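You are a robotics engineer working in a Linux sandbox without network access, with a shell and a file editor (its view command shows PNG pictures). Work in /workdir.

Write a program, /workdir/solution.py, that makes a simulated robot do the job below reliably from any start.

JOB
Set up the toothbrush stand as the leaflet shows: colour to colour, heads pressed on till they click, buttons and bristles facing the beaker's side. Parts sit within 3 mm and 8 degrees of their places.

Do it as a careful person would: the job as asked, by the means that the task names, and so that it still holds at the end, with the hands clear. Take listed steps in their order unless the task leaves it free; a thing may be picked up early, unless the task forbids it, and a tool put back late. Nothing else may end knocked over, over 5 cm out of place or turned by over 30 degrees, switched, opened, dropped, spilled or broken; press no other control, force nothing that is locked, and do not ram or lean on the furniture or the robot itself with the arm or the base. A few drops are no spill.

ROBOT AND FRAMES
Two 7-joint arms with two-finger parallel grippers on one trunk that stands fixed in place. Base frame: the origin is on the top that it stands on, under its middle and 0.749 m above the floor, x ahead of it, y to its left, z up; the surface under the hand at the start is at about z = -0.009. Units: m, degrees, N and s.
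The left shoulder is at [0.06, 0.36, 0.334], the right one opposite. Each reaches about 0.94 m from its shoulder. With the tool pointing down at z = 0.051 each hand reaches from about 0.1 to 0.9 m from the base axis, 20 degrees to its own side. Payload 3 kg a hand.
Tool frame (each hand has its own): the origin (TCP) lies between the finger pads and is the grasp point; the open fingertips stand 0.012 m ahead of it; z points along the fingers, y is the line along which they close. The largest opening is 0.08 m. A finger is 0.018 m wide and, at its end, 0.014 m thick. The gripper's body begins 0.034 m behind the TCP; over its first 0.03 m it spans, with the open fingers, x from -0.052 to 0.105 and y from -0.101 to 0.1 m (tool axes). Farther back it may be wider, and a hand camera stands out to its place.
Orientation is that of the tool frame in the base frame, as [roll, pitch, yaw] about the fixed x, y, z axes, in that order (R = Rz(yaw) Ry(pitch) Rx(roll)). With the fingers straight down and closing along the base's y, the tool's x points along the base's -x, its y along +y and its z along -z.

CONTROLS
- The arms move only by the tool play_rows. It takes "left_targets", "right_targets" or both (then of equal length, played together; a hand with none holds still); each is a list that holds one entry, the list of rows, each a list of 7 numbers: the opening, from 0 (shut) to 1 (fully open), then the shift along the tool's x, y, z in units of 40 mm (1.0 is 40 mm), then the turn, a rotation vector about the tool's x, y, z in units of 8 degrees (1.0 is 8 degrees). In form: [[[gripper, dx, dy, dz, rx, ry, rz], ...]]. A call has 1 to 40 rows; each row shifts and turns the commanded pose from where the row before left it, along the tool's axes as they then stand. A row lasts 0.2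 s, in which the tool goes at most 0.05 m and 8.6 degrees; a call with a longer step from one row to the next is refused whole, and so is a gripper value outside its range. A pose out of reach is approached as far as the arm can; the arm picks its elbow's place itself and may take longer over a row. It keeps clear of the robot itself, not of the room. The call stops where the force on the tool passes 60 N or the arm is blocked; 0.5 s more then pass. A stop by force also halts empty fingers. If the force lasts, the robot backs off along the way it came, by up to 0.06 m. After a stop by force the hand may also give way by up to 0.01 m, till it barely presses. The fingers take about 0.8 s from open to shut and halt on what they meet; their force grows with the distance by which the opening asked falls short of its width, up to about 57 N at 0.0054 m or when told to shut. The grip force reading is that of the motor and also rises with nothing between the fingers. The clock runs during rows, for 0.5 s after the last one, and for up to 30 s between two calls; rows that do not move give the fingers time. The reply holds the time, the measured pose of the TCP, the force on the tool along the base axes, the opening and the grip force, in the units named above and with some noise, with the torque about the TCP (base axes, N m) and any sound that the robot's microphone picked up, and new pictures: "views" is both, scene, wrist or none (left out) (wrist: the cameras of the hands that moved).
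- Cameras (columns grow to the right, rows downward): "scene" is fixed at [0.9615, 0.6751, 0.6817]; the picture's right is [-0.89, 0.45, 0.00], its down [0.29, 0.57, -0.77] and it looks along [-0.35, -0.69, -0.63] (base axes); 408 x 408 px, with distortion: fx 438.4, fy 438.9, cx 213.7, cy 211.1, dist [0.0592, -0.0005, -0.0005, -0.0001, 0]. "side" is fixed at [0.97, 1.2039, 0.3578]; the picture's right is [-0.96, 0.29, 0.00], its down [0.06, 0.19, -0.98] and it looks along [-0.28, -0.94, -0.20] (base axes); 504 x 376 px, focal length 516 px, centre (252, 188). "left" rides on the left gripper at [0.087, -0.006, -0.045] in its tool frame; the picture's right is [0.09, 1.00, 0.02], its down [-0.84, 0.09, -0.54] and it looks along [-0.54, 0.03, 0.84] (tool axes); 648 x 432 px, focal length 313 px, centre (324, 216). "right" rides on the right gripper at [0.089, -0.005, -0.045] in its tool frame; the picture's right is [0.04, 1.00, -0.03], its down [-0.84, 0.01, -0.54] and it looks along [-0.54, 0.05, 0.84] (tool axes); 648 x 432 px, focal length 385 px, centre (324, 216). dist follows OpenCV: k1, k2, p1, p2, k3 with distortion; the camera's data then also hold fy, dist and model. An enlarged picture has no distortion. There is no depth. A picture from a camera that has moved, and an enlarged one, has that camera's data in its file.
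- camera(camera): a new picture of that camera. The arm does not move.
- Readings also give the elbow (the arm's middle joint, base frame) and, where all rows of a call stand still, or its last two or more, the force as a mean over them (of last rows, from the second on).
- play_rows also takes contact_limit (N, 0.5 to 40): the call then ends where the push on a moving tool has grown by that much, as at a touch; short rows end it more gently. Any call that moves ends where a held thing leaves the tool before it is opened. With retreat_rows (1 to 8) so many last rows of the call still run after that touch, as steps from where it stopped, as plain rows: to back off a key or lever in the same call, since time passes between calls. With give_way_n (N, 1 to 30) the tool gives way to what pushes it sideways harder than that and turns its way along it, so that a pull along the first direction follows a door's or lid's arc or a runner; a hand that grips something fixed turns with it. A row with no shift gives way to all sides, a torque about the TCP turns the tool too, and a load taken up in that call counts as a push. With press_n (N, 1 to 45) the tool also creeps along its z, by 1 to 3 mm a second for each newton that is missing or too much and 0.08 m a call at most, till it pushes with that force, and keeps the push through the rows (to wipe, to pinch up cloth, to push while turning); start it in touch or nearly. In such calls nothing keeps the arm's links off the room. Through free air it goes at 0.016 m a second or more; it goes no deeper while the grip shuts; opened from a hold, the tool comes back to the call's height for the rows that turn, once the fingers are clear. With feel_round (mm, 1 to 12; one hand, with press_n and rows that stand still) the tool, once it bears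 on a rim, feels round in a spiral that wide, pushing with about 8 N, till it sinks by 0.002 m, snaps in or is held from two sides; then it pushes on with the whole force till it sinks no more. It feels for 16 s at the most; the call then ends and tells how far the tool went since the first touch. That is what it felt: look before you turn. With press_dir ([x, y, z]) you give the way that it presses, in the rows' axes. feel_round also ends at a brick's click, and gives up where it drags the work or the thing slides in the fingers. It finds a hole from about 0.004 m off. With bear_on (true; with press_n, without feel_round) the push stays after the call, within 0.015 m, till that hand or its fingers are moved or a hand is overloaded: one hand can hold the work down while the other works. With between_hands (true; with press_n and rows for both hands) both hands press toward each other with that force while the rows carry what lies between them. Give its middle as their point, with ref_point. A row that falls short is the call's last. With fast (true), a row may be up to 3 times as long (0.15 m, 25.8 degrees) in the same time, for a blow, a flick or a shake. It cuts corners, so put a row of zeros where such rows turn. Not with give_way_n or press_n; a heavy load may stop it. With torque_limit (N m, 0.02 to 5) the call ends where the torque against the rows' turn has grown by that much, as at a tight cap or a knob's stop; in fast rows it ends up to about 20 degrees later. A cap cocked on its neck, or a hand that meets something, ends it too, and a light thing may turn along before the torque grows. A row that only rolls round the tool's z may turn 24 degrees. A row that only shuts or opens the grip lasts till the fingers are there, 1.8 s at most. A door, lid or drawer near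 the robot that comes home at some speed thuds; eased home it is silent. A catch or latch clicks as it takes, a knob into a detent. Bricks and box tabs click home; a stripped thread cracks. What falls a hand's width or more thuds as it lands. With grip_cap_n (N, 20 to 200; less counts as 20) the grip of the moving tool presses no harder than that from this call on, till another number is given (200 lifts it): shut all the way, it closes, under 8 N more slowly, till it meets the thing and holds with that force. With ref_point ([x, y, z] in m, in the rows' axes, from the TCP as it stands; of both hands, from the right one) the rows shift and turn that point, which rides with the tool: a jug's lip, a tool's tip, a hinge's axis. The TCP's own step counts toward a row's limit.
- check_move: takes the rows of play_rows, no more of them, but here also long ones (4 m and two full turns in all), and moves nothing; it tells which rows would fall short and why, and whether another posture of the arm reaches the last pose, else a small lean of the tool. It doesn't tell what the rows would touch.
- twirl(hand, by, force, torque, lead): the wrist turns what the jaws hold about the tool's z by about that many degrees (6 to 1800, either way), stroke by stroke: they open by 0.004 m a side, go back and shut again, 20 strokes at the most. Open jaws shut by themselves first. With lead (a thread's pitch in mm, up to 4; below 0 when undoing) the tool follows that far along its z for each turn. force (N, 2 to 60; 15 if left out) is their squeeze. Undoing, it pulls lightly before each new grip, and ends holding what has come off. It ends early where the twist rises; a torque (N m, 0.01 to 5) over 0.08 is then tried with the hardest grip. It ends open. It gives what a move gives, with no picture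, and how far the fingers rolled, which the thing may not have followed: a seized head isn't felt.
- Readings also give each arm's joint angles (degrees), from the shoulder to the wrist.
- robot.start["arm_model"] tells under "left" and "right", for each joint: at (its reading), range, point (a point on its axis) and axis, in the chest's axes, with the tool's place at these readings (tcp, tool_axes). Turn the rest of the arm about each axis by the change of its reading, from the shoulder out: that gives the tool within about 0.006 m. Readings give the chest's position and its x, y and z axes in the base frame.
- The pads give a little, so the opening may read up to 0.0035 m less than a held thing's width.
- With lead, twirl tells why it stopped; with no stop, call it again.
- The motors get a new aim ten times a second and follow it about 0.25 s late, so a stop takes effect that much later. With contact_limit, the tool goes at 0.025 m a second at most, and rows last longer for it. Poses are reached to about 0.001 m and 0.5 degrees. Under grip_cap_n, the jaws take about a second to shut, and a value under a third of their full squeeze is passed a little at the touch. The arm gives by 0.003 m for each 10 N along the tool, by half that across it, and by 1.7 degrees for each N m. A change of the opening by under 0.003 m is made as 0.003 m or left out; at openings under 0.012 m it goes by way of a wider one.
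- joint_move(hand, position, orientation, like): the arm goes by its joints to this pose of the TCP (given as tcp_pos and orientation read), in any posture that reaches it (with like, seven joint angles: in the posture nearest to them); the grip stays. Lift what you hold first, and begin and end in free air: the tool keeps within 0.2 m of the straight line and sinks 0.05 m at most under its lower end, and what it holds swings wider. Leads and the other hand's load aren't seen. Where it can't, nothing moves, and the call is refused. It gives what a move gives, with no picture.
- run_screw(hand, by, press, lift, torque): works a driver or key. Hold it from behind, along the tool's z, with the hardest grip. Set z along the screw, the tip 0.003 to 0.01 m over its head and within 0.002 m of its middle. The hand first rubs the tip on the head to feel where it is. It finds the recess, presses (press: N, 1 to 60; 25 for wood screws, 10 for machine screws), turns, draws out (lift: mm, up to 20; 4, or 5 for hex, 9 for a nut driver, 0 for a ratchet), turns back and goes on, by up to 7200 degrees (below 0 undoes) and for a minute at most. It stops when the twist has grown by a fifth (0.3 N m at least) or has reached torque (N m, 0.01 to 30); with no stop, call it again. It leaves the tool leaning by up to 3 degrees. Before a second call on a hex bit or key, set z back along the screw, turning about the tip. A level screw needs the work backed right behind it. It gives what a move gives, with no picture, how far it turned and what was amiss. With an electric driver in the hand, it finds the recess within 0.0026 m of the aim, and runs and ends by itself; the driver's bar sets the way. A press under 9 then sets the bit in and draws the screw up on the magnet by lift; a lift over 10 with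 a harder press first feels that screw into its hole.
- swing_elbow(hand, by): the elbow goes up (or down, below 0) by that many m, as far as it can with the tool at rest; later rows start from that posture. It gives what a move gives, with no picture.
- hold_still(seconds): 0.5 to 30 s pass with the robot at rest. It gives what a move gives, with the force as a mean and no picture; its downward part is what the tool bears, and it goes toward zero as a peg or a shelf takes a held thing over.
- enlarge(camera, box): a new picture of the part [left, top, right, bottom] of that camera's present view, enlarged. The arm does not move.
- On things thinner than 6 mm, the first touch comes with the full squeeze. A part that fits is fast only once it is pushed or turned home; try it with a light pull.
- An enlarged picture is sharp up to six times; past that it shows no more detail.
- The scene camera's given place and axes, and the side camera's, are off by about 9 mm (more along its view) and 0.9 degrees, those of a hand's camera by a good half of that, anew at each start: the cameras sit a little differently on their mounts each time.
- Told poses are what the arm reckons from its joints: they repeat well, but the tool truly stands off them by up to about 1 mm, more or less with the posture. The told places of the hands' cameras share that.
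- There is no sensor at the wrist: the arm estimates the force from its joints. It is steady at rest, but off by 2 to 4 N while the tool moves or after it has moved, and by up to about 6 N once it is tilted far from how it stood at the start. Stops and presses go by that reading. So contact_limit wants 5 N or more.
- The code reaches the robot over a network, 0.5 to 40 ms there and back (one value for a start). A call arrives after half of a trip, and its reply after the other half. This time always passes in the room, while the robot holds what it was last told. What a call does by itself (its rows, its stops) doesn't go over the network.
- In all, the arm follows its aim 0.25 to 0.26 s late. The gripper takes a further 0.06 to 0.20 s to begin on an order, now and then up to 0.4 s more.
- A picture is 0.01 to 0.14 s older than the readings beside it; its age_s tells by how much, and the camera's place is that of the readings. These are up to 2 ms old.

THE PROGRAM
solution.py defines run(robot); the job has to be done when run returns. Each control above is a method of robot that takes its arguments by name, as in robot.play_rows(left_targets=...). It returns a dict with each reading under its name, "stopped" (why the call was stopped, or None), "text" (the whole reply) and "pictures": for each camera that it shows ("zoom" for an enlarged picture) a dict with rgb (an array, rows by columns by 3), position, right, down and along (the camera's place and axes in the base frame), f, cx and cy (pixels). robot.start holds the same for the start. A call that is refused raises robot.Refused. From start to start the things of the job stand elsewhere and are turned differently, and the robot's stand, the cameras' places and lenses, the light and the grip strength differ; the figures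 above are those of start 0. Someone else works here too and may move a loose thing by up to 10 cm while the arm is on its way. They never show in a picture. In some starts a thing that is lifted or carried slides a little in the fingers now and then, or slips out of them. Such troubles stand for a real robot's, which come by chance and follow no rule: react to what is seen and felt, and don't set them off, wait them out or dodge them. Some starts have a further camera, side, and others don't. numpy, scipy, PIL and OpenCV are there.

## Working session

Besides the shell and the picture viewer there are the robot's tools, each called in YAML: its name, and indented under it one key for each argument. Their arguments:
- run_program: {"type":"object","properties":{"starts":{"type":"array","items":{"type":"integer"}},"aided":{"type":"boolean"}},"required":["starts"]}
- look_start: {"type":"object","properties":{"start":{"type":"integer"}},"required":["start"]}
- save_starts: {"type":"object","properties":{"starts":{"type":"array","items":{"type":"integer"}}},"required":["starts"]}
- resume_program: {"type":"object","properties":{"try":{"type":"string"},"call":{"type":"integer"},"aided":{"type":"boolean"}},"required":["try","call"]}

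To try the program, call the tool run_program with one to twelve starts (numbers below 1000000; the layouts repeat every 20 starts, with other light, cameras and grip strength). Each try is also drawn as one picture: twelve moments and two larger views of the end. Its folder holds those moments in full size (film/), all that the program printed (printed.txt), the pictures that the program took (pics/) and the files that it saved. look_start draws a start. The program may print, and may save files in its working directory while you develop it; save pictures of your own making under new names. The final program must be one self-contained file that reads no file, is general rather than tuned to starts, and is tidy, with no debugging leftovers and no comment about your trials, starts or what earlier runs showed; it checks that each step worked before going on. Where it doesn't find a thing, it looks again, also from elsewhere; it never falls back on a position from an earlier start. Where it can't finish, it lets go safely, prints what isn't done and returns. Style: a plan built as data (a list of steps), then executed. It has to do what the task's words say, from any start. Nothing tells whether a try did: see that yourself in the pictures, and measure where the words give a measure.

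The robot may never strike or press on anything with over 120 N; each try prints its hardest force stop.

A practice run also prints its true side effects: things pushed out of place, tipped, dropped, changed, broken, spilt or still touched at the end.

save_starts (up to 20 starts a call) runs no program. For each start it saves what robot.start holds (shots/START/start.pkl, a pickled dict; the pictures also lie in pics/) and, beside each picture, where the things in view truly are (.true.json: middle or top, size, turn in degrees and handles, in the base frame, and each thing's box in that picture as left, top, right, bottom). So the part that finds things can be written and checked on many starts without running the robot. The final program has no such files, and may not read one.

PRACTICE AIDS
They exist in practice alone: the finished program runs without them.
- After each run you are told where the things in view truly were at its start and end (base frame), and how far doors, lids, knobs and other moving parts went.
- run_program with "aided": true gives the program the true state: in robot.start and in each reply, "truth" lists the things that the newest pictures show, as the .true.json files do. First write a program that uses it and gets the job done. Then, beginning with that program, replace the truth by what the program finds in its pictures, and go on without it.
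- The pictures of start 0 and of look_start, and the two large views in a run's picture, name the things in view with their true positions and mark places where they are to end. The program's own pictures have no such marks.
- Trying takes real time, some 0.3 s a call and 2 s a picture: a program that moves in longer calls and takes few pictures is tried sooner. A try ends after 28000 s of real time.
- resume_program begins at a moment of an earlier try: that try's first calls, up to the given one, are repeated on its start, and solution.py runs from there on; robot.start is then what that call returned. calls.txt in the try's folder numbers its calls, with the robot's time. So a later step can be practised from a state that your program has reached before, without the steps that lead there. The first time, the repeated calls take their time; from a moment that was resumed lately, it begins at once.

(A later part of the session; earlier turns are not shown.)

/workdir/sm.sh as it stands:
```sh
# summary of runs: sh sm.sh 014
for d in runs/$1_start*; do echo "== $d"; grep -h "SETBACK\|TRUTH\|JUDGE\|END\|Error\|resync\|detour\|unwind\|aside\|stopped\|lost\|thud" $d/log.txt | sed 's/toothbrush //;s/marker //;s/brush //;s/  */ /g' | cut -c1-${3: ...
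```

```bash
cd /workdir && cat src/40_hand.py src/50_plan.py
```

```text
# ---------------------------------------------------------------- arms

TOOL_DOWN = frame(axes=np.diag([-1.0, 1.0, -1.0]))
FULL_OPENING, SHUT = 0.08, 0.004
FINGERTIP = 0.012


class Hand:
    """One arm with its gripper and camera."""

    def __init__(self, robot, name):
        self.robot, self.name = robot, name
        self.side = 1 if name == "left" else -1
        self.shoulder = np.add(robot.start["chest position"], robot.start["arm_model"][name]["point"][0])
        self.read(robot.start)
        self.aim, self.opening = self.pose, self.width
        picture = robot.start["pictures"].get(name) or robot.camera(camera=name)["pictures"][name]
        first = View(picture)
        self.mount, self.f, self.size = inverse(self.pose) @ first.told, first.f, first.size
        self.correction, self.balance = np.eye(4), np.ones(3)
        self.load = self.held = self.release = None

    def read(self, reply):
        def own(key):
            return np.array(reply[f"{self.name}_{key}"])

        self.reply = reply
        self.pose = frame(own("tcp_pos"), Rotation.from_euler("xyz", own("orientation"), degrees=True).as_matrix())
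        self.force, self.width, self.joints = own("force"), float(own("width")), own("joint angles")

    def posture(self, poses):
        """For tool poses, with the elbow up: the wrist's place, the forearm's direction, the wrist's bend and roll."""
        x, z, tip = (poses[..., :3, i] for i in (0, 2, 3))
        forearm = unit((tip - self.shoulder) * (1, 1, 0)) - 0.3 * UP
        for _ in range(6):
            outward = unit(forearm - z * (forearm * z).sum(-1, keepdims=True))
            wrist = tip - 0.207 * z - 0.088 * outward - self.shoulder
            span = np.clip(np.linalg.norm(wrist, axis=-1, keepdims=True), 0.1, 0.719)
            at_wrist = np.arccos((span ** 2 + 0.3928 ** 2 - 0.3266 ** 2) / (2 * span * 0.3928))
            rise = np.arcsin(unit(wrist)[..., 2:]) - at_wrist - np.radians(12.1)
            forearm = unit(wrist * (1, 1, 0)) * np.cos(rise) + UP * np.sin(rise)
        bend = np.degrees(np.arctan2((forearm * outward).sum(-1), (forearm * z).sum(-1)))
        roll = np.arctan2((np.cross(outward, x) * z).sum(-1), -(outward * x).sum(-1))
        return wrist + self.shoulder, forearm, bend, wrap(self.side * np.degrees(roll) + 45) - 45

    def strain(self, poses):
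        """0 for easy poses, about 1 where the arm comes to the end of its reach or of a joint."""
        wrist, _, bend, roll = self.posture(poses)
        span = np.linalg.norm(wrist - self.shoulder, axis=-1)
        near = distance(poses[..., :2, 3] - 0.207 * poses[..., :2, 2], self.shoulder[:2])
        return np.max([0 * span, (span - 0.62) / 0.08, (0.3 - span) / 0.09, (20 - bend) / 45,
                       (np.abs(roll + 45) - 120) / 35, (0.35 - near) / 0.075], 0)

    def path(self, targets, step=0.045, swing=8.0):
        """Poses in short steps along straight lines through the targets, rolling the way the wrist has room."""
        poses, roll = [self.aim], self.joints[6]
        for target in targets:
            start = poses[-1]
            change = inverse(start) @ target
            lean = unit(np.cross(UP, change[:3, 2])) * angle_between(UP, change[:3, 2])
            new_roll = self.posture(target)[3]
            expected = self.side * (roll - new_roll)
            twist = turn_of(turn(*-lean) @ change)[2]
            if abs(twist) > 10:
                twist = expected + wrap(twist - expected)
            count = int(max(np.linalg.norm(change[:3, 3]) / step, np.hypot(np.linalg.norm(lean), twist) / swing)) + 1
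            poses += [start @ shift(*t * change[:3, 3]) @ turn(*t * lean) @ turn(z=t * twist)
                      for t in np.arange(1, count + 1) / count]
            roll = new_roll
        return poses

    def rows(self, poses):
        changes = [inverse(a) @ b for a, b in zip(poses, poses[1:])]
        grip = np.clip(self.opening / FULL_OPENING, 0, 1)
        rows = [np.r_[grip, c[:3, 3] / 0.04, turn_of(c) / 8].tolist() for c in changes]
        return {f"{self.name}_targets": [rows]}

    def reaches(self, *targets):
        poses = self.path(targets, 0.1, 25)
        try:
            reply = self.robot.check_move(**self.rows(poses[:-1:len(poses) // 40 + 1] + poses[-1:]))
        except self.robot.Refused:
            return False
        return "fall short" not in reply["text"]

    def play(self, poses, **options):
        """Follows the poses; returns why the arm stopped early, if it did."""
        for first in range(0, len(poses) - 1, 40):
            batch = poses[first:first + 41]
            try:
                self.read(self.robot.play_rows(**self.rows(batch), **options))
            except self.robot.Refused as refusal:
                raise Setback(f"the {self.name} arm refused a move: {refusal}") from refusal
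            self.aim = self.pose if self.reply["stopped"] else batch[-1]
            if self.reply["stopped"]:
                return self.reply["stopped"]
        return None

    def move(self, *targets, step=0.045):
        """Moves through free air and comes to rest."""
        for _ in range(3):
            stopped = self.play(self.path(targets + targets[-1:] * 2, step))
            if stopped:
                raise Setback(f"the {self.name} arm {stopped}")
            miss = inverse(self.aim) @ self.pose
            if np.linalg.norm(miss[:3, 3]) < 3 * MM and np.linalg.norm(turn_of(miss)) < 1.5:
                self.aim = self.aim @ nudge(0.3 * np.r_[miss[:3, 3], turn_of(miss)])
                return
            note("resync", miss[:3, 3] * 1e3, turn_of(miss), self.joints)
            self.aim, targets = self.pose, targets[-1:]
            if np.linalg.norm(miss[:3, 3]) > 0.04:
                break
        raise Setback(f"the {self.name} arm fell short")

    def edge(self, *targets):
        """Moves slowly, for where the hand may be in touch with something."""
        self.play(self.path(targets, 0.002, 1.5))

    def unwind(self, target):
        """Goes to the target by the joints, in a posture like the one at the start."""
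        orientation = Rotation.from_matrix(target[:3, :3]).as_euler("xyz", degrees=True)
        self.read(self.robot.joint_move(hand=self.name, position=target[:3, 3].tolist(), orientation=orientation.tolist(),
                                        like=list(self.robot.start[f"{self.name}_joint angles"])))
        self.aim = self.pose

    def feel(self, target, step=0.003):
        """Moves straight toward the target till something is met; returns how far short of it that was."""
        start = self.aim
        way = unit(target[:3, 3] - start[:3, 3])
        if not self.play(self.path([target], step), contact_limit=6.5):
            return 0.0
        short = (target[:3, 3] - self.pose[:3, 3]) @ way
        self.aim = shift(*-short * way) @ target
        return short

    def press(self, force, poses):
        """Pushes along the fingers with a force while following the poses; returns what was heard."""
        self.play(poses, press_n=force)
        self.aim = self.aim @ shift(z=(inverse(self.aim) @ self.pose)[2, 3])
        return self.reply.get("heard") or ""

    def ease(self):
        self.press(2, [self.aim] * 9)

    def set_jaws(self, opening, **options):
        self.opening = opening
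        return self.play([self.aim] * 3, **options)

    def tune(self, correction, views, white):
        """Adopts the camera's true mounting, and balances its colours on points of the stand that its views show."""
        for view in views:
            view.pose = view.told @ correction
        colour = colour_at(views, white) / STAND_TINT
        self.correction, self.balance = correction, self.balance * colour[1] / colour
        for view in views:
            view.balance = self.balance

    def camera_pose(self, pose=None):
        return (self.pose if pose is None else pose) @ self.mount @ self.correction

    def facing(self, target, distance, bearing, dip):
        """The tool pose from which the camera looks at the target along a bearing, dipping below the level."""
        eye = self.camera_pose(np.eye(4))
        pose = turn(z=bearing) @ turn(y=dip - 90 + angle_between(eye[:3, 2], UP)) @ TOOL_DOWN
        return shift(*target - carry(pose @ eye, (0, 0, distance))) @ pose

    def picture(self, points=None, margin=0.0):
        """A picture enlarged so that it just holds the points and a margin round them."""
        low, span = np.zeros(2), self.size
        if points is not None:
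            seen = carry(inverse(self.camera_pose()), np.reshape(points, (-1, 3)))
            depth = np.maximum(seen[:, 2:], 0.02)
            pixels = self.size / 2 + self.f * seen[:, :2] / depth
            first = np.clip((pixels - self.f * margin / depth).min(0), 0, self.size)
            last = np.clip((pixels + self.f * margin / depth).max(0), 0, self.size)
            span = np.ceil(self.size * max(1 / 6, *(last - first) / self.size))
            low = np.clip(np.round((first + last - span) / 2), 0, self.size - span)
        reply = self.robot.enlarge(camera=self.name, box=[int(v) for v in (*low, *low + span)])
        fingers = [carry(self.pose, corners_of(box + [[-MM], [MM]])) for box in hand_boxes(self.width)[:6]]
        return View(reply["pictures"]["zoom"], self.correction, fingers, self.balance)


# ---------------------------------------------------------------- grasps and routes

Grasp = namedtuple("Grasp", "cost hand part hold opening")

# The turns about its axis after which a part looks the same, and the force to hold it with.
SYMMETRY = {"handle": 360, "ring": 15, "head": 360, "beaker": 15, "tube": 180}
SQUEEZE = {"handle": 200, "ring": 200, "head": 200, "beaker": 22, "tube": 20}
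HOVER, TRIAL_SHIFT = 0.06, 0.014
BARRED = 100


def gaps(poses, points, boxes):
    """For each tool pose, how far the nearest point stays from the boxes; below zero if it is inside."""
    reach = np.abs(boxes).max() + 0.06
    points = points[np.all((points > poses[:, :3, 3].min(0) - reach) & (points < poses[:, :3, 3].max(0) + reach), 1)]
    middle, half = np.mean(boxes, 1)[..., None], np.diff(boxes, axis=1)[:, 0, :, None] / 2
    low, high = np.min(boxes, (0, 1)) - 0.04, np.max(boxes, (0, 1)) + 0.04
    found = []
    for pose in poses:
        local = (points - pose[:3, 3]) @ pose[:3, :3]
        local = local[np.all((local > low) & (local < high), 1)].T.copy()
        found.append((np.abs(local - middle) - half).max(1).min(initial=0.04))
    return np.array(found)


def crowding(gap, wanted, least):
    """The cost of a gap: nothing from the wanted width on, barred under the least."""
    return BARRED * (gap < least) + 4 * (np.maximum(wanted - gap, 0) / (wanted - least)) ** 2


def finger_corners(opening):
    return np.concatenate([corners_of(box) for box in hand_boxes(opening)[[0, 3]]])


class Planner:
    """Chooses grasps, places, viewpoints and routes that keep the arms clear of the scene."""

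    def __init__(self, scene, hands, reaches):
        self.scene, self.hands, self.reaches = scene, hands, reaches
        self.failed = []

    def arm_gaps(self, hand, poses):
        """How far the wrist and forearm stay from the table and the things on it."""
        wrist, forearm = hand.posture(poses)[:2]
        tree = cKDTree(np.r_[self.scene.things(hand.load), self.scene.ledges()][::3])
        return np.min([tree.query(wrist)[0] - 0.08, tree.query(wrist - 0.14 * forearm)[0] - 0.08,
                       wrist[:, 2] - self.scene.table - 0.08], 0)

    def arm_cost(self, hand, poses):
        strain = np.max([hand.strain(shift(z=z) @ poses) for z in (0, 0.08, 0.16)], 0)
        return BARRED * (strain > 1.1) + 1.5 * strain ** 2 + crowding(self.arm_gaps(hand, poses), 0.025, 0.0)

    def room_cost(self, poses, opening, things):
        """The cost of the hand's nearness to things, ledges and the ground."""
        boxes = hand_boxes(opening)
        corners = np.concatenate([corners_of(box) for box in boxes[6:]])
        corners = np.array([carry(pose, corners) for pose in poses])
        return (crowding(gaps(poses, things, boxes), 8 * MM, 1.2 * MM)
                + crowding(gaps(poses, self.scene.ledges(), boxes), 4 * MM, 0.8 * MM)
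                + crowding((corners[..., 2] - self.scene.ground(corners)).min(1), 9 * MM, 2 * MM))

    def sight_cost(self, hand, poses, points, things):
        """The cost of things that stand between the hand's camera and a point."""
        eyes = (poses @ hand.mount)[:, None, :3, 3]
        lines = eyes + np.linspace(0, 0.85, 30)[:, None] * (np.reshape(points, (-1, 1, 3)) - eyes)
        return 2 * ramp(cKDTree(things).query(lines, distance_upper_bound=0.02)[0].min(1), 0.016, 0.004)

    def approaches(self, part):
        """Ways to come at a part: (cost, height on it, turn about its axis, shift across the pads, lean from its axis)."""
        scale, kind = self.scene.scale, part.kind
        if part.lying():
            top = heading(part.pose[2, :2])
            heights = {"handle": range(45, 110, 12), "ring": (4.5,), "head": (10, 17, 24, 44), "beaker": (35, 50, 62),
                       "tube": range(35, 100, 12)}[kind]
            return [(abs(lean - 62) / 25 + abs(z - np.median(heights)) / 30, z * scale, top + flip, 0, lean * sign)
                    for z in heights for lean in (45, 55, 65, 75, 90, 115) for flip, sign in ((0, 1), (180, -1))]
        z = {"handle": 147 * scale - 29.5 * MM, "ring": 4.5 * scale, "head": 56.4 * scale - 7 * MM,
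             "beaker": 60 * scale, "tube": 124 * scale - 20 * MM}[kind]
        if self.scene.caught(part):
            inward = heading(self.scene.inward(self.scene.middle(part)) @ part.pose[:3, :3])
            return [(abs(a) / 20, z, inward + side + a, 0, 0) for side in (-90, 90) for a in range(-24, 25, 6)]
        leans = {"ring": (0, -12, 12, -24, 24, -35, 35), "beaker": (0, -12, 12), "tube": (0, -15, 15)}.get(kind, (0,))
        shifts = {"ring": (-5.5, -3, 3, 5.5), "head": (-4, 4)}.get(kind, ())
        slants = [(0, lean) for lean in leans] + [(x * MM, 0) for x in shifts]
        turns = np.arange(0.0, 360, 90 if kind == "tube" else 15)
        if SYMMETRY[kind] < 90 and self.scene.trays:
            tray = min(self.scene.trays, key=lambda tray: distance(tray[:3, 3], part.pose[:3, 3]))
            turns += heading((inverse(part.pose) @ tray)[:3, 0])
        return [(abs(lean) / 20 + abs(x) * 150 + 1.6 * (kind == "handle") * abs(np.sin(np.radians(2 * a))), z, a, x, lean)
                for a in turns for x, lean in slants]

    def holds(self, part, without=()):
        """Ways to hold a part: their costs with the room that they need, the tool's poses in the part's frame, the openings."""
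        skin, floor, found = part.shape.skin * self.scene.scale, self.scene.skin(part)[:, 2].min(), []
        for cost, z, a, x, lean in self.approaches(part):
            hold = shift(z=z) @ turn(z=a) @ shift(x) @ turn(y=lean) @ TOOL_DOWN
            local = carry(inverse(hold), skin)
            width = 2 * np.abs(local[(np.abs(local[:, 0]) < 11 * MM) & (local[:, 2] < 13 * MM), 1]).max()
            tips = carry(part.pose @ hold, finger_corners(width + 7 * MM))
            hold = shift(*max(floor + 1.5 * MM - tips[:, 2].min(), 0) * part.pose[2, :3]) @ hold
            held = self.thickness(part, inverse(hold)) > (0.75 * width if part.lying() else 0)
            cost += BARRED * (not held or gaps(hold[None], skin, hand_boxes(width)[6:])[0] < 2 * MM)
            found += [(cost, hold, width + 7 * MM), (cost + 1.5, hold, width + 3.5 * MM)]
        costs, holds, openings = (np.array(v) for v in zip(*found))
        things = self.scene.things(part, *without)
        for opening in np.unique(openings.round(4)):
            alike = openings.round(4) == opening
            costs[alike] += self.room_cost(part.pose @ holds[alike], opening, things)
        if self.scene.caught(part):
            levered = np.array([self.levering(part, pose)[-1] for pose in part.pose @ holds])
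            for aside in (0 * UP, -TRIAL_SHIFT * self.scene.inward(self.scene.middle(part))):
                costs += crowding(gaps(shift(*aside) @ levered, things, hand_boxes(openings[0])), 10 * MM, 4 * MM)
        return costs, holds, openings

    def levering(self, ring, pose):
        """Tool poses that tilt slowly over the fingertip that is in the tray."""
        side = np.sign(self.scene.inward(self.scene.middle(ring)) @ pose[:3, 1])
        pivot = shift(0, 0.02 * side, FINGERTIP)
        return [pose @ pivot @ turn(x=angle * side) @ inverse(pivot) for angle in np.r_[0:3:0.5, 3:15:0.08]]

    def thickness(self, part, held):
        """How thick a part is between the pads."""
        local = carry(held, part.shape.skin * self.scene.scale)
        between = local[(np.abs(local[:, 0]) < 8 * MM) & (np.abs(local[:, 2] - 3 * MM) < 7.5 * MM), 1]
        return np.ptp(between) if len(between) else 0.0

    def seats(self, part):
        return np.array([self.scene.seat(part) @ turn(z=a) for a in range(0, 360, SYMMETRY[part.kind])])

    def spots(self, part, lying=False):
        """Poses in which a part could stand on the bare table, well away from everything, or lie with its top to an arm."""
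        spots = self.scene.spots
        for points, room in ((self.scene.things(part), 0.11), (self.scene.ledges(), 0.04)):
            spots = spots[cKDTree(points[:, :2]).query(spots[:, :2])[0] > room]
        spots = spots[self.scene.ground(spots) == self.scene.table]
        if not lying:
            return np.reshape([shift(*spot) @ turn(z=a) for spot in spots for a in range(0, 360, 30)], (-1, 4, 4))
        rest = shift(*-self.scene.middle(part)[:2], -self.scene.skin(part)[:, 2].min()) @ part.pose
        return np.reshape([shift(*spot) @ turn(z=heading(hand.shoulder - spot) - heading(rest[:3, 2])) @ rest
                           for spot in spots for hand in self.hands if 0.42 < distance(spot[:2], hand.shoulder[:2]) < 0.75],
                          (-1, 4, 4))

    def goal(self, hand, part, hold, opening, goals):
        """The easiest of the goals for a part held in that way, with its cost."""
        if not len(goals):
            return BARRED, None
        poses = goals @ hold
        way = 2 * distance(goals[:, :3, 3], part.pose[:3, 3])
        way += np.abs(hand.posture(poses)[3] - hand.posture(part.pose @ hold)[3]) / 400
        best = np.argsort(way + 1.5 * hand.strain(poses) ** 2)[:40]
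        carrier = self.scene.parts.get(("handle", part.colour)), self.scene.parts.get(("ring", part.colour))
        things = self.scene.things(part, *[other for other in carrier if other and other.seated])
        cost = (way[best] + self.arm_cost(hand, poses[best]) + self.room_cost(poses[best], opening, things)
                + self.sight_cost(hand, shift(z=0.04) @ poses[best], goals[best, :3, 3] + 0.03 * UP, things))
        cost += BARRED * (carry(poses[0], finger_corners(opening))[:, 2].min() < self.scene.table - 0.5 * MM)
        return cost.min(), goals[best[np.argmin(cost)]]

    def grasp(self, part, goals, hands=None, without=()):
        """The best way to take a part to one of the goals, or None."""
        def route(hold, goal):
            return [shift(z=z) @ pose @ hold for pose in (part.pose, goal) for z in (0.15, 0, 0.15)]

        costs, holds, openings = self.holds(part, without)
        things, poses = self.scene.things(part, *without), part.pose @ holds
        for failed in self.failed:
            costs += 1.5 * (turns_between(poses, failed) < 10) * (distance(poses[:, :3, 3], failed[:3, 3]) < 0.01)
        options = []
        for hand in hands or self.hands:
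            own = (costs + self.arm_cost(hand, poses) + max(0.0, -3 * hand.side * part.pose[1, 3])
                   + self.sight_cost(hand, poses @ shift(z=-HOVER), self.scene.middle(part), things))
            if hands:
                own += turns_between(poses, hand.aim) > 10
            options += [Grasp(cost, hand, part, hold, opening) for cost, hold, opening in zip(own, holds, openings)]
        best = None
        for option in sorted(options, key=lambda option: option.cost):
            if option.cost >= (best.cost - 0.6 if best else BARRED):
                break
            cost, goal = self.goal(option.hand, part, option.hold, option.opening, goals)
            if option.cost + cost < (best.cost if best else BARRED) and self.reaches(option.hand, route(option.hold, goal)):
                best = option._replace(cost=option.cost + cost)
        return best

    def blockers(self, part, goals):
        """The fewest loose parts that have to go before a part can be taken."""
        blockers = [other for other in self.scene.known(part) if not other.seated]
        blockers.sort(key=lambda other: distance(self.scene.skin(other)[:, :2], self.scene.middle(part)[:2]).min())
        del blockers[6:]
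        if not self.grasp(part, goals, without=blockers):
            return []
        for other in blockers[::-1]:
            if self.grasp(part, goals, without=[one for one in blockers if one is not other]):
                blockers.remove(other)
        return blockers

    def boxes(self, hand):
        """Boxes round a hand and what it holds."""
        boxes = hand_boxes(max(hand.width, hand.opening))
        if not hand.load:
            return boxes
        skin = self.scene.skin(hand.load, hand.held)
        return np.r_[boxes, [[skin.min(0), skin.max(0)]]]

    def route(self, hand, target):
        """A way to the target that bends round the shoulder and rises just high enough to clear everything."""
        boxes = self.boxes(hand)
        corners = np.concatenate([corners_of(box) for box in boxes])
        points = np.r_[self.scene.things(hand.load), self.scene.ledges()]
        radius = min(0.45, *[distance(pose[:2, 3], hand.shoulder[:2]) for pose in (hand.aim, target)])
        for level in min(hand.aim[2, 3], target[2, 3]) + np.arange(0, 0.4, 0.02):
            ends = [shift(z=max(level - pose[2, 3], 0)) @ pose for pose in (hand.aim, target)]
            across = np.array(hand.path(ends, 0.035)[len(hand.path(ends[:1], 0.035)) - 1:])
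            outward = across[:, :2, 3] - hand.shoulder[:2]
            across[:, :2, 3] += unit(outward) * np.maximum(radius - distance(outward, 0), 0)[:, None]
            lowest = min(carry(pose, corners)[:, 2].min() for pose in across)
            if min(gaps(across, points, boxes).min(), lowest - self.scene.table) > 0.025 and self.arm_gaps(hand, across).min() > 0:
                break
        return [ends[0], *across, ends[1], target]
```

```bash
cd /workdir && cat src/20_vision.py src/30_search.py; cat dev/harness.py dev/x_drop.py
```

```text
# ---------------------------------------------------------------- pictures

# A paint's hue, how far the hue may stray, and its least saturation.
PAINTS = {"teal": (172, 17, 0.34), "warm": (47, 34, 0.22), "purple": (280, 35, 0.13), "red": (355, 14, 0.4)}
HUES = {"teal": 175, "orange": 33, "purple": 275, "yellow": 55}


def sample(image, pixels):
    """The image's values at the given (column, row) places; zero outside it."""
    flat = pixels.reshape(-1, pixels.shape[-2], 2).astype(np.float32)
    return cv2.remap(image, flat, None, cv2.INTER_LINEAR).reshape(pixels.shape[:-1] + image.shape[2:])


class View:
    """A picture with the pose of its camera."""

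    def __init__(self, picture, correction=np.eye(4), fingers=(), balance=np.ones(3)):
        self.rgb = picture["rgb"]
        axes = Rotation.from_matrix(np.transpose([picture[k] for k in ("right", "down", "along")]))
        self.told = frame(picture["position"], axes.as_matrix())
        self.pose = self.told @ correction
        self.f = picture["f"]
        self.centre = np.array([picture["cx"], picture["cy"]]) - 0.5
        self.size = np.array(self.rgb.shape[1::-1])
        self.fingers, self.balance = fingers, balance
        self._slopes, self._paints = None, {}
        self.hide(np.zeros((0, 3)))

    def hide(self, points, walls=()):
        """Notes at each pixel from what depth on the fingers, the points and the walls cover the view."""
        def fill(solids):
            for corners in solids:
                seen = carry(inverse(self.pose), corners)
                cv2.fillConvexPoly(self.cover, cv2.convexHull(self.pixels(seen).astype(np.int32)), seen[:, 2].mean())

        self.cover = np.full(self.rgb.shape[:2], 9, np.float32)
        fill(walls)
        seen = carry(inverse(self.pose), points)
        seen = seen[(seen[:, 2] > 0.02) & self.shows(self.pixels(seen), -40)]
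        seen = seen[np.argsort(-seen[:, 2])]
        for pixel, depth in zip(np.round(self.pixels(seen)).astype(int).tolist(), seen[:, 2].tolist()):
            cv2.circle(self.cover, pixel, round(self.f * 3 * MM / depth), depth, -1)
        fill(self.fingers)

    def sees(self, seen):
        """Which of some points, given in the camera's frame, are in the picture and not covered."""
        pixels = self.pixels(seen)
        column, row = np.clip(np.round(pixels), 0, self.size - 1).astype(int).T
        return self.shows(pixels) & (seen[:, 2] > 0.02) & (seen[:, 2] < self.cover[row, column] + 4 * MM)

    def paint(self, name):
        """How much each pixel, up to 1, looks like the named paint."""
        if name not in self._paints:
            self._paints[name] = self._paint(name).astype(np.float32)
        return self._paints[name]

    def _paint(self, name):
        rgb = cv2.GaussianBlur(self.rgb.astype(np.float32), (0, 0), 0.7)
        if name == "pale":
            usual, light = np.percentile(rgb[::4, ::4, 0], (50, 99))
            return np.clip((rgb[..., 0] - usual) / (light - usual + 1), -0.2, 1) - 0.3
        hue, strength, value = cv2.split(cv2.cvtColor((rgb + 4) * np.float32(self.balance / 255), cv2.COLOR_RGB2HSV))
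        if name == "strength":
            return strength
        if name == "table":
            blue = strength * ramp(np.abs(hue - 203), 45, 35)
            usual = max(np.percentile(blue[::4, ::4], 88), 0.12)
            return ramp(blue, 0.3 * usual, 0.65 * usual)
        if name == "white":
            level = value * (1 - strength)
            dark, light = np.percentile(level[::3, ::3], (35, 99.7))
            return ramp(level, dark, 0.5 * (dark + light)) * ramp(strength, 0.3, 0.18)
        if name == "slim":
            return ramp(cv2.morphologyEx(np.log(value * (1 - strength) + 0.1), cv2.MORPH_TOPHAT, self.patch(0.02)), 0.05, 0.3)
        if name == "ridge":
            rise = cv2.morphologyEx(np.log(value + 0.1), cv2.MORPH_TOPHAT, self.patch(0.01))
            return cv2.dilate(ramp(rise, 0.05, 0.2) * ramp(np.abs(hue - 180), 70, 45), np.ones((3, 3)))
        if name == "hole":
            return ramp(cv2.morphologyEx(np.log(value + 0.1), cv2.MORPH_BLACKHAT, self.patch(0.017)), 0.05, 0.3)
        if name == "bristle":
            blue = strength * ramp(np.abs(hue - 204), 35, 20)
            return ramp(cv2.morphologyEx(blue, cv2.MORPH_TOPHAT, self.patch(0.025)), 0.08, 0.26)
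        middle, width, weakest = PAINTS[name]
        off = np.abs(wrap(hue - middle))
        like = ramp(off, width + 5, width - 5) * ramp(strength, weakest - 0.08, weakest + 0.08) * ramp(value, 0.05, 0.12)
        glare = ramp(np.median(self.rgb, -1), 225, 245)
        return np.maximum(like, glare * cv2.morphologyEx(like, cv2.MORPH_CLOSE, np.ones((int(self.f / 35) | 1,) * 2)))

    def patch(self, width):
        """A square of pixels that is about so wide on the table."""
        return np.ones((int(self.f * width / max(self.pose[2, 3], 0.1)) | 1,) * 2)

    def painted(self, name):
        """This view with one paint in place of its colours."""
        view = copy.copy(self)
        view.rgb, view._slopes = np.dstack([120 * self.paint(name) + 60] * 3), None
        return view

    def pixels(self, points):
        """Pixels of points in the camera's frame."""
        return self.centre + self.f * points[..., :2] / np.maximum(points[..., 2:], 0.005)

    def project(self, points):
        return self.pixels(carry(inverse(self.pose), points))

    def shows(self, pixels, margin=3):
        return np.all((pixels > margin) & (pixels < self.size - 1 - margin), -1)

    def slopes(self, pixels, normals):
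        """How fast the colour changes along the normals, less what it changes across them."""
        if self._slopes is None:
            smooth = cv2.GaussianBlur(np.log(self.rgb.astype(np.float32) + 40), (0, 0), 1.0)
            self._slopes = [cv2.Sobel(smooth, -1, *order, scale=0.125) for order in ((1, 0), (0, 1))]
        gx, gy = (sample(g, pixels) for g in self._slopes)
        nx, ny = normals[..., :1], normals[..., 1:]
        along = np.linalg.norm(gx * nx + gy * ny, axis=-1)
        return np.maximum(along - np.linalg.norm(gy * nx - gx * ny, axis=-1), 0)


def colour_at(views, points):
    """The mean shares of red, green and blue at some points."""
    raw, balanced = [np.full((1, 3), 255.0)], [np.ones((1, 3))]
    for view in views:
        raw.append(sample(view.rgb, view.project(points))[view.sees(carry(inverse(view.pose), points))] + 4.0)
        balanced.append(raw[-1] * view.balance)
    raw, balanced = np.concatenate(raw), np.concatenate(balanced)
    return np.average(balanced / balanced.sum(1, keepdims=True), 0, 1.02 - ramp(raw.max(1), 235, 255))


def hue_at(views, points):
    return cv2.cvtColor(np.float32([[colour_at(views, points)]]), cv2.COLOR_RGB2HSV)[0, 0, 0]


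def outline(view, shape, to_camera):
    """The edge points of a shape that a view shows, with their pixels and their normals there."""
    points, ways = shape.edges(inverse(to_camera)[:3, 3])
    pixels = view.pixels(carry(to_camera, points))
    normals = unit(view.pixels(carry(to_camera, points + 0.05 * ways)) - pixels)[:, ::-1] * (1, -1)
    keep = view.sees(carry(to_camera, points))
    return points[keep], pixels[keep], normals[keep]


def edges_near(view, pixels, normals, reach, count=5):
    """The strongest edges of the picture along each normal: their offsets in pixels and weights."""
    steps = np.arange(-int(reach) - 1, int(reach) + 2)
    slope = view.slopes(pixels[:, None] + normals[:, None] * steps[:, None], normals[:, None])
    before, here, after = slope[:, :-2], slope[:, 1:-1], slope[:, 2:]
    peak = np.where((here > before) & (here >= after), here, 0)
    offset = steps[1:-1] + np.clip(0.5 * (after - before) / np.maximum(2 * here - before - after, 1e-6), -1, 1)
    best = np.argsort(-peak, 1)[:, :count]
    peak, offset = np.take_along_axis(peak, best, 1), np.take_along_axis(offset, best, 1)
    return offset, peak ** 2 / (peak ** 2 + 0.04 ** 2)


def align(views, shape, to_camera, spread, reach, first=0.0):
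    """Fits a shape's edges to those in pictures.

    to_camera(x, view) places the shape for the unknowns x, which are expected within spread of zero;
    reach is how far off the edges may be at first.
    Returns x, the share of the outline that lies on an edge, and the doubt left in x.
    """
    spread = np.asarray(spread, float)
    x, share, normal = np.zeros(len(spread)) + first, 0.0, np.eye(len(spread))
    for width in reach * np.array([1, 0.6, 0.3, 0.15, 0.05, 0]):
        rows = []
        for view in views:
            placed = to_camera(x * spread, view)
            points, pixels, normals = outline(view, shape, placed)
            if len(points) < 8:
                continue
            per_metre = view.f / np.median(carry(placed, points)[:, 2])
            sigma = max(width * per_metre, 0.15 * MM * per_metre, 0.7)
            moved = [view.pixels(carry(to_camera((x + d) * spread, view), points)) for d in np.eye(len(x)) * 1e-3]
            jacobian = ((np.array(moved) - pixels) * normals).sum(-1).T * 1e3
            offset, weight = edges_near(view, pixels, normals, min(2.5 * sigma + 2, 120))
            rows.append((jacobian / sigma, offset / sigma, weight))
        if not rows:
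            return 0 * x, 0.0, spread
        jacobian, offset, weight = (np.concatenate(v) for v in zip(*rows))
        step = np.zeros(len(x))
        for narrow in (1, 1, 1, 1.4, 1.4, 1.4) if width else (1,) * 5:
            pull = weight * np.exp(-0.5 * (narrow * (offset - (jacobian @ step)[:, None])) ** 2)
            total = pull.sum(1) + 1e-9
            trust = total / (total + 0.15)
            weighted = jacobian.T * trust * 0.25
            normal = weighted @ jacobian + np.eye(len(x))
            step = np.linalg.solve(normal, weighted @ ((pull * offset).sum(1) / total) - x)
        x += step
        share = ((np.abs(offset - (jacobian @ step)[:, None]) < 2) & (weight > 0.2)).any(1).mean()
    return x * spread, share, np.sqrt(np.diag(inverse(normal))) * spread


def align_widely(views, shape, to_camera, spread, reach, tries, enough=0.85):
    """As align, from several first guesses; keeps the best."""
    guesses = np.random.default_rng(0).normal(size=(tries, len(spread)))
    best = align(views, shape, to_camera, spread, reach)
    for first in guesses:
        if best[1] >= enough:
            break
        best = max(best, align(views, shape, to_camera, spread, reach, first), key=lambda fit: fit[1])
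    return best


# ---------------------------------------------------------------- searching

class Chart:
    """What several views agree on, as level maps of each paint."""

    def __init__(self, views, low, high, cell):
        self.views, self.cell = views, cell
        self.low = np.array(low, float)
        self.counts = np.ceil((high - self.low) / cell).astype(int)
        self.clear = [np.float32(view.cover > 2) for view in views]
        self.paints, self.layers = {}, {}

    def layer(self, paint, z):
        key = paint, round(z / self.cell / 2)
        if paint not in self.paints:
            self.paints[paint] = [np.dstack([view.paint(paint) * clear, clear])
                                  for view, clear in zip(self.views, self.clear)]
        if key not in self.layers:
            plane = np.array([[0, self.cell, self.low[0]], [self.cell, 0, self.low[1]], [0, 0, z], [0, 0, 1]])
            total = 0
            for view, image in zip(self.views, self.paints[paint]):
                lens = np.array([[view.f, 0, view.centre[0]], [0, view.f, view.centre[1]], [0, 0, 1]])
                total = total + cv2.warpPerspective(image, lens @ inverse(view.pose)[:3] @ plane,
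                                                    tuple(int(n) for n in self.counts[::-1]),
                                                    flags=cv2.INTER_LINEAR | cv2.WARP_INVERSE_MAP)
            self.layers[key] = total[..., 0] / (total[..., 1] + 0.3)
        return self.layers[key]

    def find(self, looks, scale, placings, count, apart):
        """The best places for a pattern, as pairs (score, pose).

        looks are triples (paint, weight, points in mm); each placing is tried at every cell of the chart.
        """
        rows, columns = self.counts
        best, which = np.full((rows, columns), -9, np.float32), np.zeros((rows, columns), int)
        for k, placing in enumerate(placings):
            score = np.zeros_like(best)
            for paint, weight, points in looks:
                for x, y, z in carry(placing @ sized(scale), points):
                    i, j = round(x / self.cell), round(y / self.cell)
                    if abs(i) < rows and abs(j) < columns:
                        seen = self.layer(paint, z)[max(i, 0):rows + min(i, 0), max(j, 0):columns + min(j, 0)]
                        score[max(-i, 0):rows - max(i, 0), max(-j, 0):columns - max(j, 0)] += weight / len(points) * seen
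            which[score > best] = k
            best = np.maximum(best, score)
        best, found = cv2.GaussianBlur(best, (0, 0), 1.0), []
        for _ in range(count):
            i, j = np.unravel_index(np.argmax(best), best.shape)
            found.append((float(best[i, j]), shift(*self.low + np.array([i, j]) * self.cell) @ placings[which[i, j]]))
            cv2.circle(best, (int(j), int(i)), int(apart / self.cell), -9, -1)
        return found


def fit_stand(view, pose, scale, spread, reach, tries):
    x, share, _ = align_widely([view], STAND, lambda x, v: inverse(v.pose) @ pose @ nudge(x) @ sized(scale),
                               spread, reach, tries, 0.92)
    return pose @ nudge(x), share


def find_stand(views, height):
    """The stand's rough pose and the size of a nominal mm, or None."""
    looks = [("pale", 0.7, border(58, 106)), ("pale", 0.3, np.r_[grid([-40], [-58, 0, 58], [0]), grid([0], [-20, 20, 60], [0])]),
             ("pale", -0.5, border(80, 136)), ("pale", -0.5, [(x + d, y + d, 0) for x, y in SOCKETS for d in (-4, 4)])]
    chart = Chart(views, (0.1, -0.6), (0.9, 0.6), 0.004)
    for _, pose in chart.find(looks, MM, [shift(z=height) @ turn(z=a) for a in range(0, 360, 4)], 4, 0.04):
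        def to_camera(x, view, pose=pose):
            k = 7 + 2 * views.index(view)
            return shift(*x[k:k + 2]) @ inverse(view.pose) @ pose @ nudge(x) @ sized(MM * (1 + x[6]))

        spread = [0.006, 0.006, 0.004, 0.1, 0.1, 2, 0.05] + [0.004] * (2 * len(views))
        x, share, _ = align_widely(views, STAND, to_camera, spread, 0.006, 8)
        if share > 0.6:
            return pose @ nudge(x), MM * (1 + x[6])
    return None


def sight_stand(views, pose, scale):
    """Triples (view, points on the stand, their pixels) for the views that show the stand well."""
    sightings = []
    for view in views:
        seen, share = fit_stand(view, pose, scale, [0.008] * 3 + [0.7] * 3, 0.005, 25)
        points, pixels, _ = outline(view, STAND, inverse(view.pose) @ seen @ sized(scale))
        if share > 0.72 and len(points) > 100:
            sightings.append((view, points[::len(points) // 12], pixels[::len(points) // 12]))
    return sightings


def calibrate(sightings, touches, pose, scale):
    """The stand's pose, the size of a nominal mm and how each hand's camera truly sits.

    For each hand, sightings lists its views of the stand, and touches the height at which it felt its top.
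    """
    spread = np.array([0.02, 0.02, 0.02, 5, 0.1] + ([0.004, 0.004, 0.007] + [0.5] * 3 + [0.5 * MM] * 3) * len(sightings))

    def stand(x):
        return shift(*pose[:3, 3] + x[:3]) @ turn(z=heading(pose[:3, 0]) + x[3])

    def misses(z):
        x, found = z * spread, [z]
        for own, triples in zip(x[5:].reshape(-1, 9), sightings):
            for view, points, pixels in triples:
                eye = shift(*own[6:]) @ view.told @ nudge(own)
                seen = carry(inverse(eye) @ stand(x), points * scale * (1 + x[4]))
                found.append(((view.pixels(seen) - pixels) * seen[:, 2:] / view.f / (0.6 * MM)).ravel())
        found += [[(touch + own[8] - stand(x)[2, 3]) / (0.3 * MM)] for own, touch in zip(x[5:].reshape(-1, 9), touches)]
        return np.concatenate(found)

    result = least_squares(misses, np.zeros(len(spread)), loss="soft_l1", f_scale=2)
    note("calibration", [len(s) for s in sightings], result.fun.std().round(2), touches, stand(result.x * spread)[:3, 3] * 1e3)
    if np.percentile(np.abs(result.fun), 85) > 2.5:
        raise Setback("the views of the stand do not agree")
    x = result.x * spread
    return stand(x), scale * (1 + x[4]), [nudge(own) for own in x[5:].reshape(-1, 9)]


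import pickle, time, traceback
np.set_printoptions(precision=1,suppress=True,linewidth=170)
_LOG=open('log.txt','w'); _R=[]
def note(*a):
    print('[%d p%d]'%(_R[0].calls,_R[0].pics) if _R else '',*a,file=_LOG,flush=True)
    if a and a[0] in('STEP','SETBACK','look','pick') or str(a[0]).startswith('in hand'): _compare(a[0])
_NAMES={'handle':'toothbrush handle','ring':'marker ring','head':'brush head','beaker':'rinsing beaker','tube':'travel toothpaste'}
_J=[]; _SAID={}
def _compare(tag):
    T=_R[0].truth; j=_J[0]
    if not T or not j.scene or tag in('STEP','pick'): return
    for t in T:
        ks=[p for p in j.scene.known() if _NAMES[p.kind]==t['name']]
        if t['name'] not in _NAMES.values(): continue
        d=min([distance(j.scene.middle(p),t['centre']) for p in ks]+[9])
        key=tuple(np.round(t['centre'],2))
        if d>.004 and key not in _SAID: _SAID[key]=1; print('      TRUTH off by %d:'%(d*1e3),t['name'],t['centre'],t['yaw'],t['tilt'],file=_LOG,flush=True)
_LAST={}
def _moves(T):
    if not _J: return
    j=_J[0]; held=[_NAMES[h.load.kind] for h in j.hands if h.load]
    for h in j.hands:
        if h.load and T:
            p=h.pose@h.held; m=j.scene.middle(h.load,p)+p[:3,0]*1.5e-3*(h.load.kind=='head'); ts=[t for t in T if t['name'] in held]
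            if ts:
                t=min(ts,key=lambda t:distance(t['centre'],m)); e=(t['centre']-m)@h.pose[:3,:3]*1e3; y=wrap(t['yaw']-heading(p[:3,1]),SYMMETRY[h.load.kind])*(SYMMETRY[h.load.kind]>90)
                if np.abs(e).max()>2.2 or abs(y)>4 or abs(t['tilt']-angle_between(p[:3,2],UP))>2: note('      TRUTH in hand',e,'yaw %.0f tilt %d'%(y,t['tilt']))
    for name in {t['name'] for t in T or []}:
        now=[t for t in T if t['name']==name]; old=_LAST.setdefault(name,[]); full=4 if name in list(_NAMES.values())[:3] else 1
        for t in now:
            if any(distance(o['centre'],t['centre'])<.0025 for o in old): continue
            gone=[o for o in old if all(distance(o['centre'],n['centre'])>=.0025 for n in now)]
            if len(old)==full and gone:
                o=min(gone,key=lambda o:distance(o['centre'],t['centre'])); old.remove(o)
                if name not in held and not o.get('held'): note('      TRUTH moved',name,o['centre'],o['yaw'],'->',t['centre'],t['yaw'],t['tilt'])
            old.append(dict(t,held=name in held))
_MAXP=220
class _Abort(BaseException): pass
class _Robot:
    def __init__(s,r): s.r=r; s.start=r.start; s.Refused=r.Refused; s.calls=0; s.pics=0; s.truth=None; s.aided='truth' in r.start; s.views=[]
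    def __getattr__(s,n):
        def f(**k):
            s.calls+=1
            if s.pics>_MAXP or s.calls>1500: raise _Abort()
            rep=getattr(s.r,n)(**k)
            if rep.get('pictures'): s.pics+=1; s.truth=rep.get('truth'); _moves(s.truth)
            if rep.get('stopped') and ('contact_limit' not in k or rep['stopped'][:14] not in _SAID or '60 N' in rep['stopped']): _SAID[rep['stopped'][:14]]=1; note('stopped',rep['stopped'])
            if rep.get('heard'): note('heard',rep['heard'])
            return rep
        return f
_init=Job.__init__
def _init2(self,robot): _init(self,robot); _J.append(self)
Job.__init__=_init2
_pic=Hand.picture
def _pic2(self,*a):
    v=_pic(self,*a); j=_J[0]
    _R[0].views.append(dict(n=_R[0].pics,hand=self.name,told=v.told,cor=self.correction,bal=self.balance,f=v.f,centre=v.centre,fingers=v.fingers,pose=self.pose,width=self.width,held=self.held if self.load else None,load=(self.load.kind,self.load.colour) if self.load else None,truth=_R[0].truth,
        parts={k:(p.pose,p.seated,p.hue) for k,p in j.parts.items()},stand=j.scene.stand if j.scene else None,trays=list(j.scene.trays) if j.scene else None))
    return v
Hand.picture=_pic2
def _judge(end):
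    T=max(end,key=len); j=_J[0]; S=j.scene; st=[t for t in T if t['name']=='toothbrush stand'][0]; bad=[]; worst=[0,0]
    F=shift(*st['centre'][:2],st['foot_top_z'][1])@turn(z=st['yaw']-90)
    for (k,c),p in j.parts.items():
        place=WELLS[k][:2] if k in WELLS else SOCKETS[S.order.index(c)]
        m=carry(F,S.scale*np.array([place[0]+1.5*(k=='head'),place[1],STATIONS.get(k,0)-DEPTHS.get(k,19.8)+p.shape.height/2]))
        ts=[t for t in T if t['name']==_NAMES[k]]
        if not ts: bad.append(k); continue
        t=ts[COLOURS.index(c)] if len(ts)==4 and k!='head' else min(ts,key=lambda t:distance(t['centre'],m))
        e=distance(t['centre'],m)*1e3; y=abs(wrap(t['yaw']-st['yaw'],SYMMETRY[k]))*(SYMMETRY[k]>90); worst=np.maximum(worst,[e,max(y,min(t['tilt'],180-t['tilt']))])
        if e>3 or y>6 or t['tilt']>6: bad.append('%s %s y%d t%d'%(p,(t['centre']-m)*1e3,y,t['tilt']))
    note('JUDGE',worst,bad)
_run=run
def run(robot):
    try: _run(r)
    except _Abort: note('ABORT END')
    except Exception: note(traceback.format_exc()); raise
    finally:
        j=_J[0]; end=[]
        if r.aided:
            for cam in('scene','left','right'): end.append(robot.camera(camera=cam)['truth'])
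        if end: _judge(end)
        import resource; note('END cpu %.0f rss %d'%(time.process_time()-t0,resource.getrusage(0).ru_maxrss/1e3),[str(p) for p in j.parts.values() if not p.seated])
        pickle.dump(dict(views=r.views,end=end,start=robot.start.get('truth'),hands=[dict(mount=h.mount,shoulder=h.shoulder,correction=h.correction,balance=h.balance,f=h.f) for h in j.hands],scene={k:v for k,v in vars(j.scene).items() if k!='parts'} if j.scene else None),open('data.pkl','wb'))

_carry=Job.carry_to_seat; _DROP={}
def _carry2(self,hand,height):
    if not _DROP:
        import os,re
        rng=np.random.default_rng(int(abs(self.scene.stand[0,3])*1e6)); _DROP['rng']=rng
        ks=list(rng.permutation(['handle','ring','head'])[:1])+list(rng.permutation(['head','beaker','tube'])[:1])
        for k in ks: _DROP[k]=int(rng.integers(0,4)) if k in('handle','ring','head') else 0
    part=hand.load; _DROP[part.kind]=_DROP.get(part.kind,-1)-1
    if _DROP[part.kind]==-1:
        goal=self.planner.goal(hand,part,inverse(hand.held),hand.release,self.planner.seats(part))[1]
        route=self.route(hand,shift(z=height)@goal@inverse(hand.held)); n=int(len(route)*max(0,_DROP['rng'].uniform(-.4,.5)))
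        if n: hand.move(*route[:n])
        note('SETBACK forced drop',part,(hand.pose@hand.held)[:3,3]*1e3)
        hand.set_jaws(hand.release); hand.move(shift(z=.03)@hand.aim); hand.set_jaws(0)
        raise Setback('dropped')
    return _carry(self,hand,height)
Job.carry_to_seat=_carry2
_MAXP=190
```

```bash
cd /workdir && sh sm.sh 026 40 170 | awk '/start122/,/start124/' | head -100
```

```text
== runs/026_start122
[25 p7] stopped stopped in row 7 (left hand): the force on the tool changed by as much as was asked; the commanded pose now lies on the row's line, as far along as the to
[230 p55] TRUTH in hand [28.6 61. 44.1] yaw 0 tilt 0
[230 p55] TRUTH moved travel toothpaste [0.435, 0.202, 0.063] -146.0 -> [0.364, 0.138, 0.003] 106.0 96
[230 p55] TRUTH moved head [0.534, 0.212, 0.033] 121.0 -> [0.494, 0.211, 0.003] 121.0 90
[230 p55] TRUTH moved head [0.532, 0.248, 0.033] 125.0 -> [0.501, 0.239, 0.004] 108.0 93
[230 p55] TRUTH moved head [0.502, 0.293, 0.033] 85.0 -> [0.47, 0.261, 0.003] 144.0 90
[230 p55] TRUTH moved head [0.492, 0.335, 0.033] 137.0 -> [0.458, 0.297, 0.004] 141.0 95
[230 p55] TRUTH moved head tray [0.522, 0.265, -0.001] 98.0 -> [0.522, 0.279, -0.001] 93.0 0
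 TRUTH off by 283: ring [0.556, 0.311, 0.0] 112.0 0
 TRUTH off by 112: travel toothpaste [0.364, 0.138, 0.003] 106.0 96
 TRUTH off by 49: head [0.494, 0.211, 0.003] 121.0 90
 TRUTH off by 42: head [0.501, 0.239, 0.004] 108.0 93
 TRUTH off by 53: head [0.47, 0.261, 0.003] 144.0 90
 TRUTH off by 51: head [0.458, 0.297, 0.004] 141.0 95
[235 p56] SETBACK the ring (yellow) is not where it was
[248 p60] lost head (teal)
[248 p60] lost head (orange)
[248 p60] lost head (purple)
[248 p60] lost head (yellow)
[248 p60] lost tube
[287 p71] SETBACK there is no way to take the head (teal)
[307 p71] setting aside head (orange) True
[324 p74] SETBACK something is in the way of the head (orange)
[328 p74] setting aside head (teal) True
[331 p75] SETBACK there is no room to take the head (teal)
[335 p75] setting aside head (teal) True
[343 p76] SETBACK something is in the way of the head (teal)
[351 p76] setting aside head (teal) True
 TRUTH off by 94: head [0.495, 0.21, 0.003] 121.0 90
[359 p77] SETBACK something is in the way of the head (teal)
[363 p78] TRUTH moved head [0.494, 0.211, 0.003] 121.0 -> [0.5, 0.208, 0.003] 121.0 90
[363 p78] TRUTH moved head [0.501, 0.239, 0.004] 108.0 -> [0.507, 0.234, 0.004] 110.0 93
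[363 p78] TRUTH moved head [0.47, 0.261, 0.003] 144.0 -> [0.479, 0.256, 0.003] -44.0 91
[363 p78] TRUTH moved head [0.458, 0.297, 0.004] 141.0 -> [0.463, 0.296, 0.004] 150.0 93
[363 p78] TRUTH moved head tray [0.522, 0.279, -0.001] 93.0 -> [0.528, 0.277, -0.001] 94.0 0
[383 p86] setting aside head (teal) True
[386 p87] SETBACK there is no room to take the head (teal)
[389 p87] setting aside head (teal) True
[392 p88] SETBACK there is no room to take the head (teal)
[394 p88] setting aside head (teal) True
[884 p191] ABORT END
[884 p191] JUDGE [249. 84.] ['head (orange) [ 7.1 -63.5 0.2] y0 t0', 'head (purple) [ 13.6 -125.8 0.2] y0 t0', 'head (yellow) [ 20.2 -188.1 0.2] y0 t0', 'beaker [ 80.2 -1
[884 p191] END cpu 166 rss 377 ['head (teal)', 'head (orange)', 'head (purple)', 'head (yellow)', 'beaker', 'tube']
== runs/026_start123
[27 p7] SETBACK the stand's top is not felt where it was seen
[31 p8] TRUTH moved stand [0.517, -0.116, 0.005] 120.0 -> [0.452, -0.124, 0.005] 120.0 0
[53 p14] stopped stopped in row 7 (left hand): the force on the tool changed by as much as was asked; the commanded pose now lies on the row's line, as far along as the t
[129 p40] TRUTH in hand [0.7 0.1 2.9] yaw 1 tilt 0
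[193 p52] SETBACK a part is out of place
 TRUTH off by 4: handle [0.461, -0.221, 0.074] 121.0 0
[271 p66] SETBACK there is no way to take the ring (orange)
 TRUTH off by 342: ring [0.417, 0.246, 0.0] 40.0 0
[285 p71] SETBACK there is no way to take the ring (orange)
[298 p76] SETBACK there is no way to take the ring (orange)
[311 p81] SETBACK there is no way to take the ring (orange)
[324 p86] SETBACK there is no way to take the ring (orange)
[337 p91] SETBACK there is no way to take the ring (orange)
[350 p96] SETBACK there is no way to take the ring (orange)
[363 p101] SETBACK there is no way to take the ring (orange)
[376 p106] SETBACK there is no way to take the ring (orange)
[389 p111] SETBACK there is no way to take the ring (orange)
[402 p116] SETBACK there is no way to take the ring (orange)
[415 p121] SETBACK there is no way to take the ring (orange)
[419 p121] detour [ 141.8 55.2 -135. 143.2 34. 93.9 -10.5]
[421 p121] unwind [ 119.3 35.8 -144.5 131.4 20.3 79.6 -34.6]
[432 p123] TRUTH in hand [ 2.3 -0.4 -0. ] yaw 0 tilt 1
[453 p124] SETBACK forced drop head (purple) [494.1 168.2 184.9]
[456 p124] SETBACK dropped
[471 p126] TRUTH moved head [0.507, 0.225, 0.031] 67.0 -> [0.51, 0.212, 0.087] 6.0 16
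 TRUTH off by 58: head [0.51, 0.212, 0.087] 6.0 16
 TRUTH off by 31: head [0.52, 0.237, 0.004] 163.0 84
[471 p126] SETBACK the head (purple) is not where it was
[475 p126] setting aside tube False
[478 p127] TRUTH moved head [0.51, 0.212, 0.087] 6.0 -> [0.567, 0.098, 0.145] 27.0 12
 TRUTH off by 125: head [0.567, 0.098, 0.145] 27.0 12
[483 p127] SETBACK something is in the way of the tube
 TRUTH off by 9000: travel toothpaste [0.568, 0.096, 0.058] 27.0 0
[490 p127] heard thud
[491 p128] TRUTH moved head [0.567, 0.098, 0.145] 27.0 -> [0.517, 0.087, 0.088] -25.0 15
[491 p128] TRUTH moved travel toothpaste [0.568, 0.096, 0.058] 27.0 -> [0.499, 0.167, 0.006] 53.0 97
 TRUTH off by 9000: travel toothpaste [0.499, 0.167, 0.006] 53.0 97
 TRUTH off by 58: head [0.517, 0.087, 0.088] -25.0 15
[501 p129] TRUTH in hand [ 1.8 -0.1 -0.2] yaw 6 tilt 1
 TRUTH off by 323: head [0.562, 0.077, 0.003] 85.0 90
[810 p191] ABORT END
[810 p191] JUDGE [433.2 83. ] ['ring (orange) [ -12.7 415.4 -122.4] y0 t0', 'head (orange) [-29. 49.7 0.6] y6 t0', 'tube [ 52. 225.3 -59.3] y67 t97']
[810 p191] END cpu 99 rss 380 ['ring (orange)', 'head (orange)', 'tube']
== runs/026_start124
```

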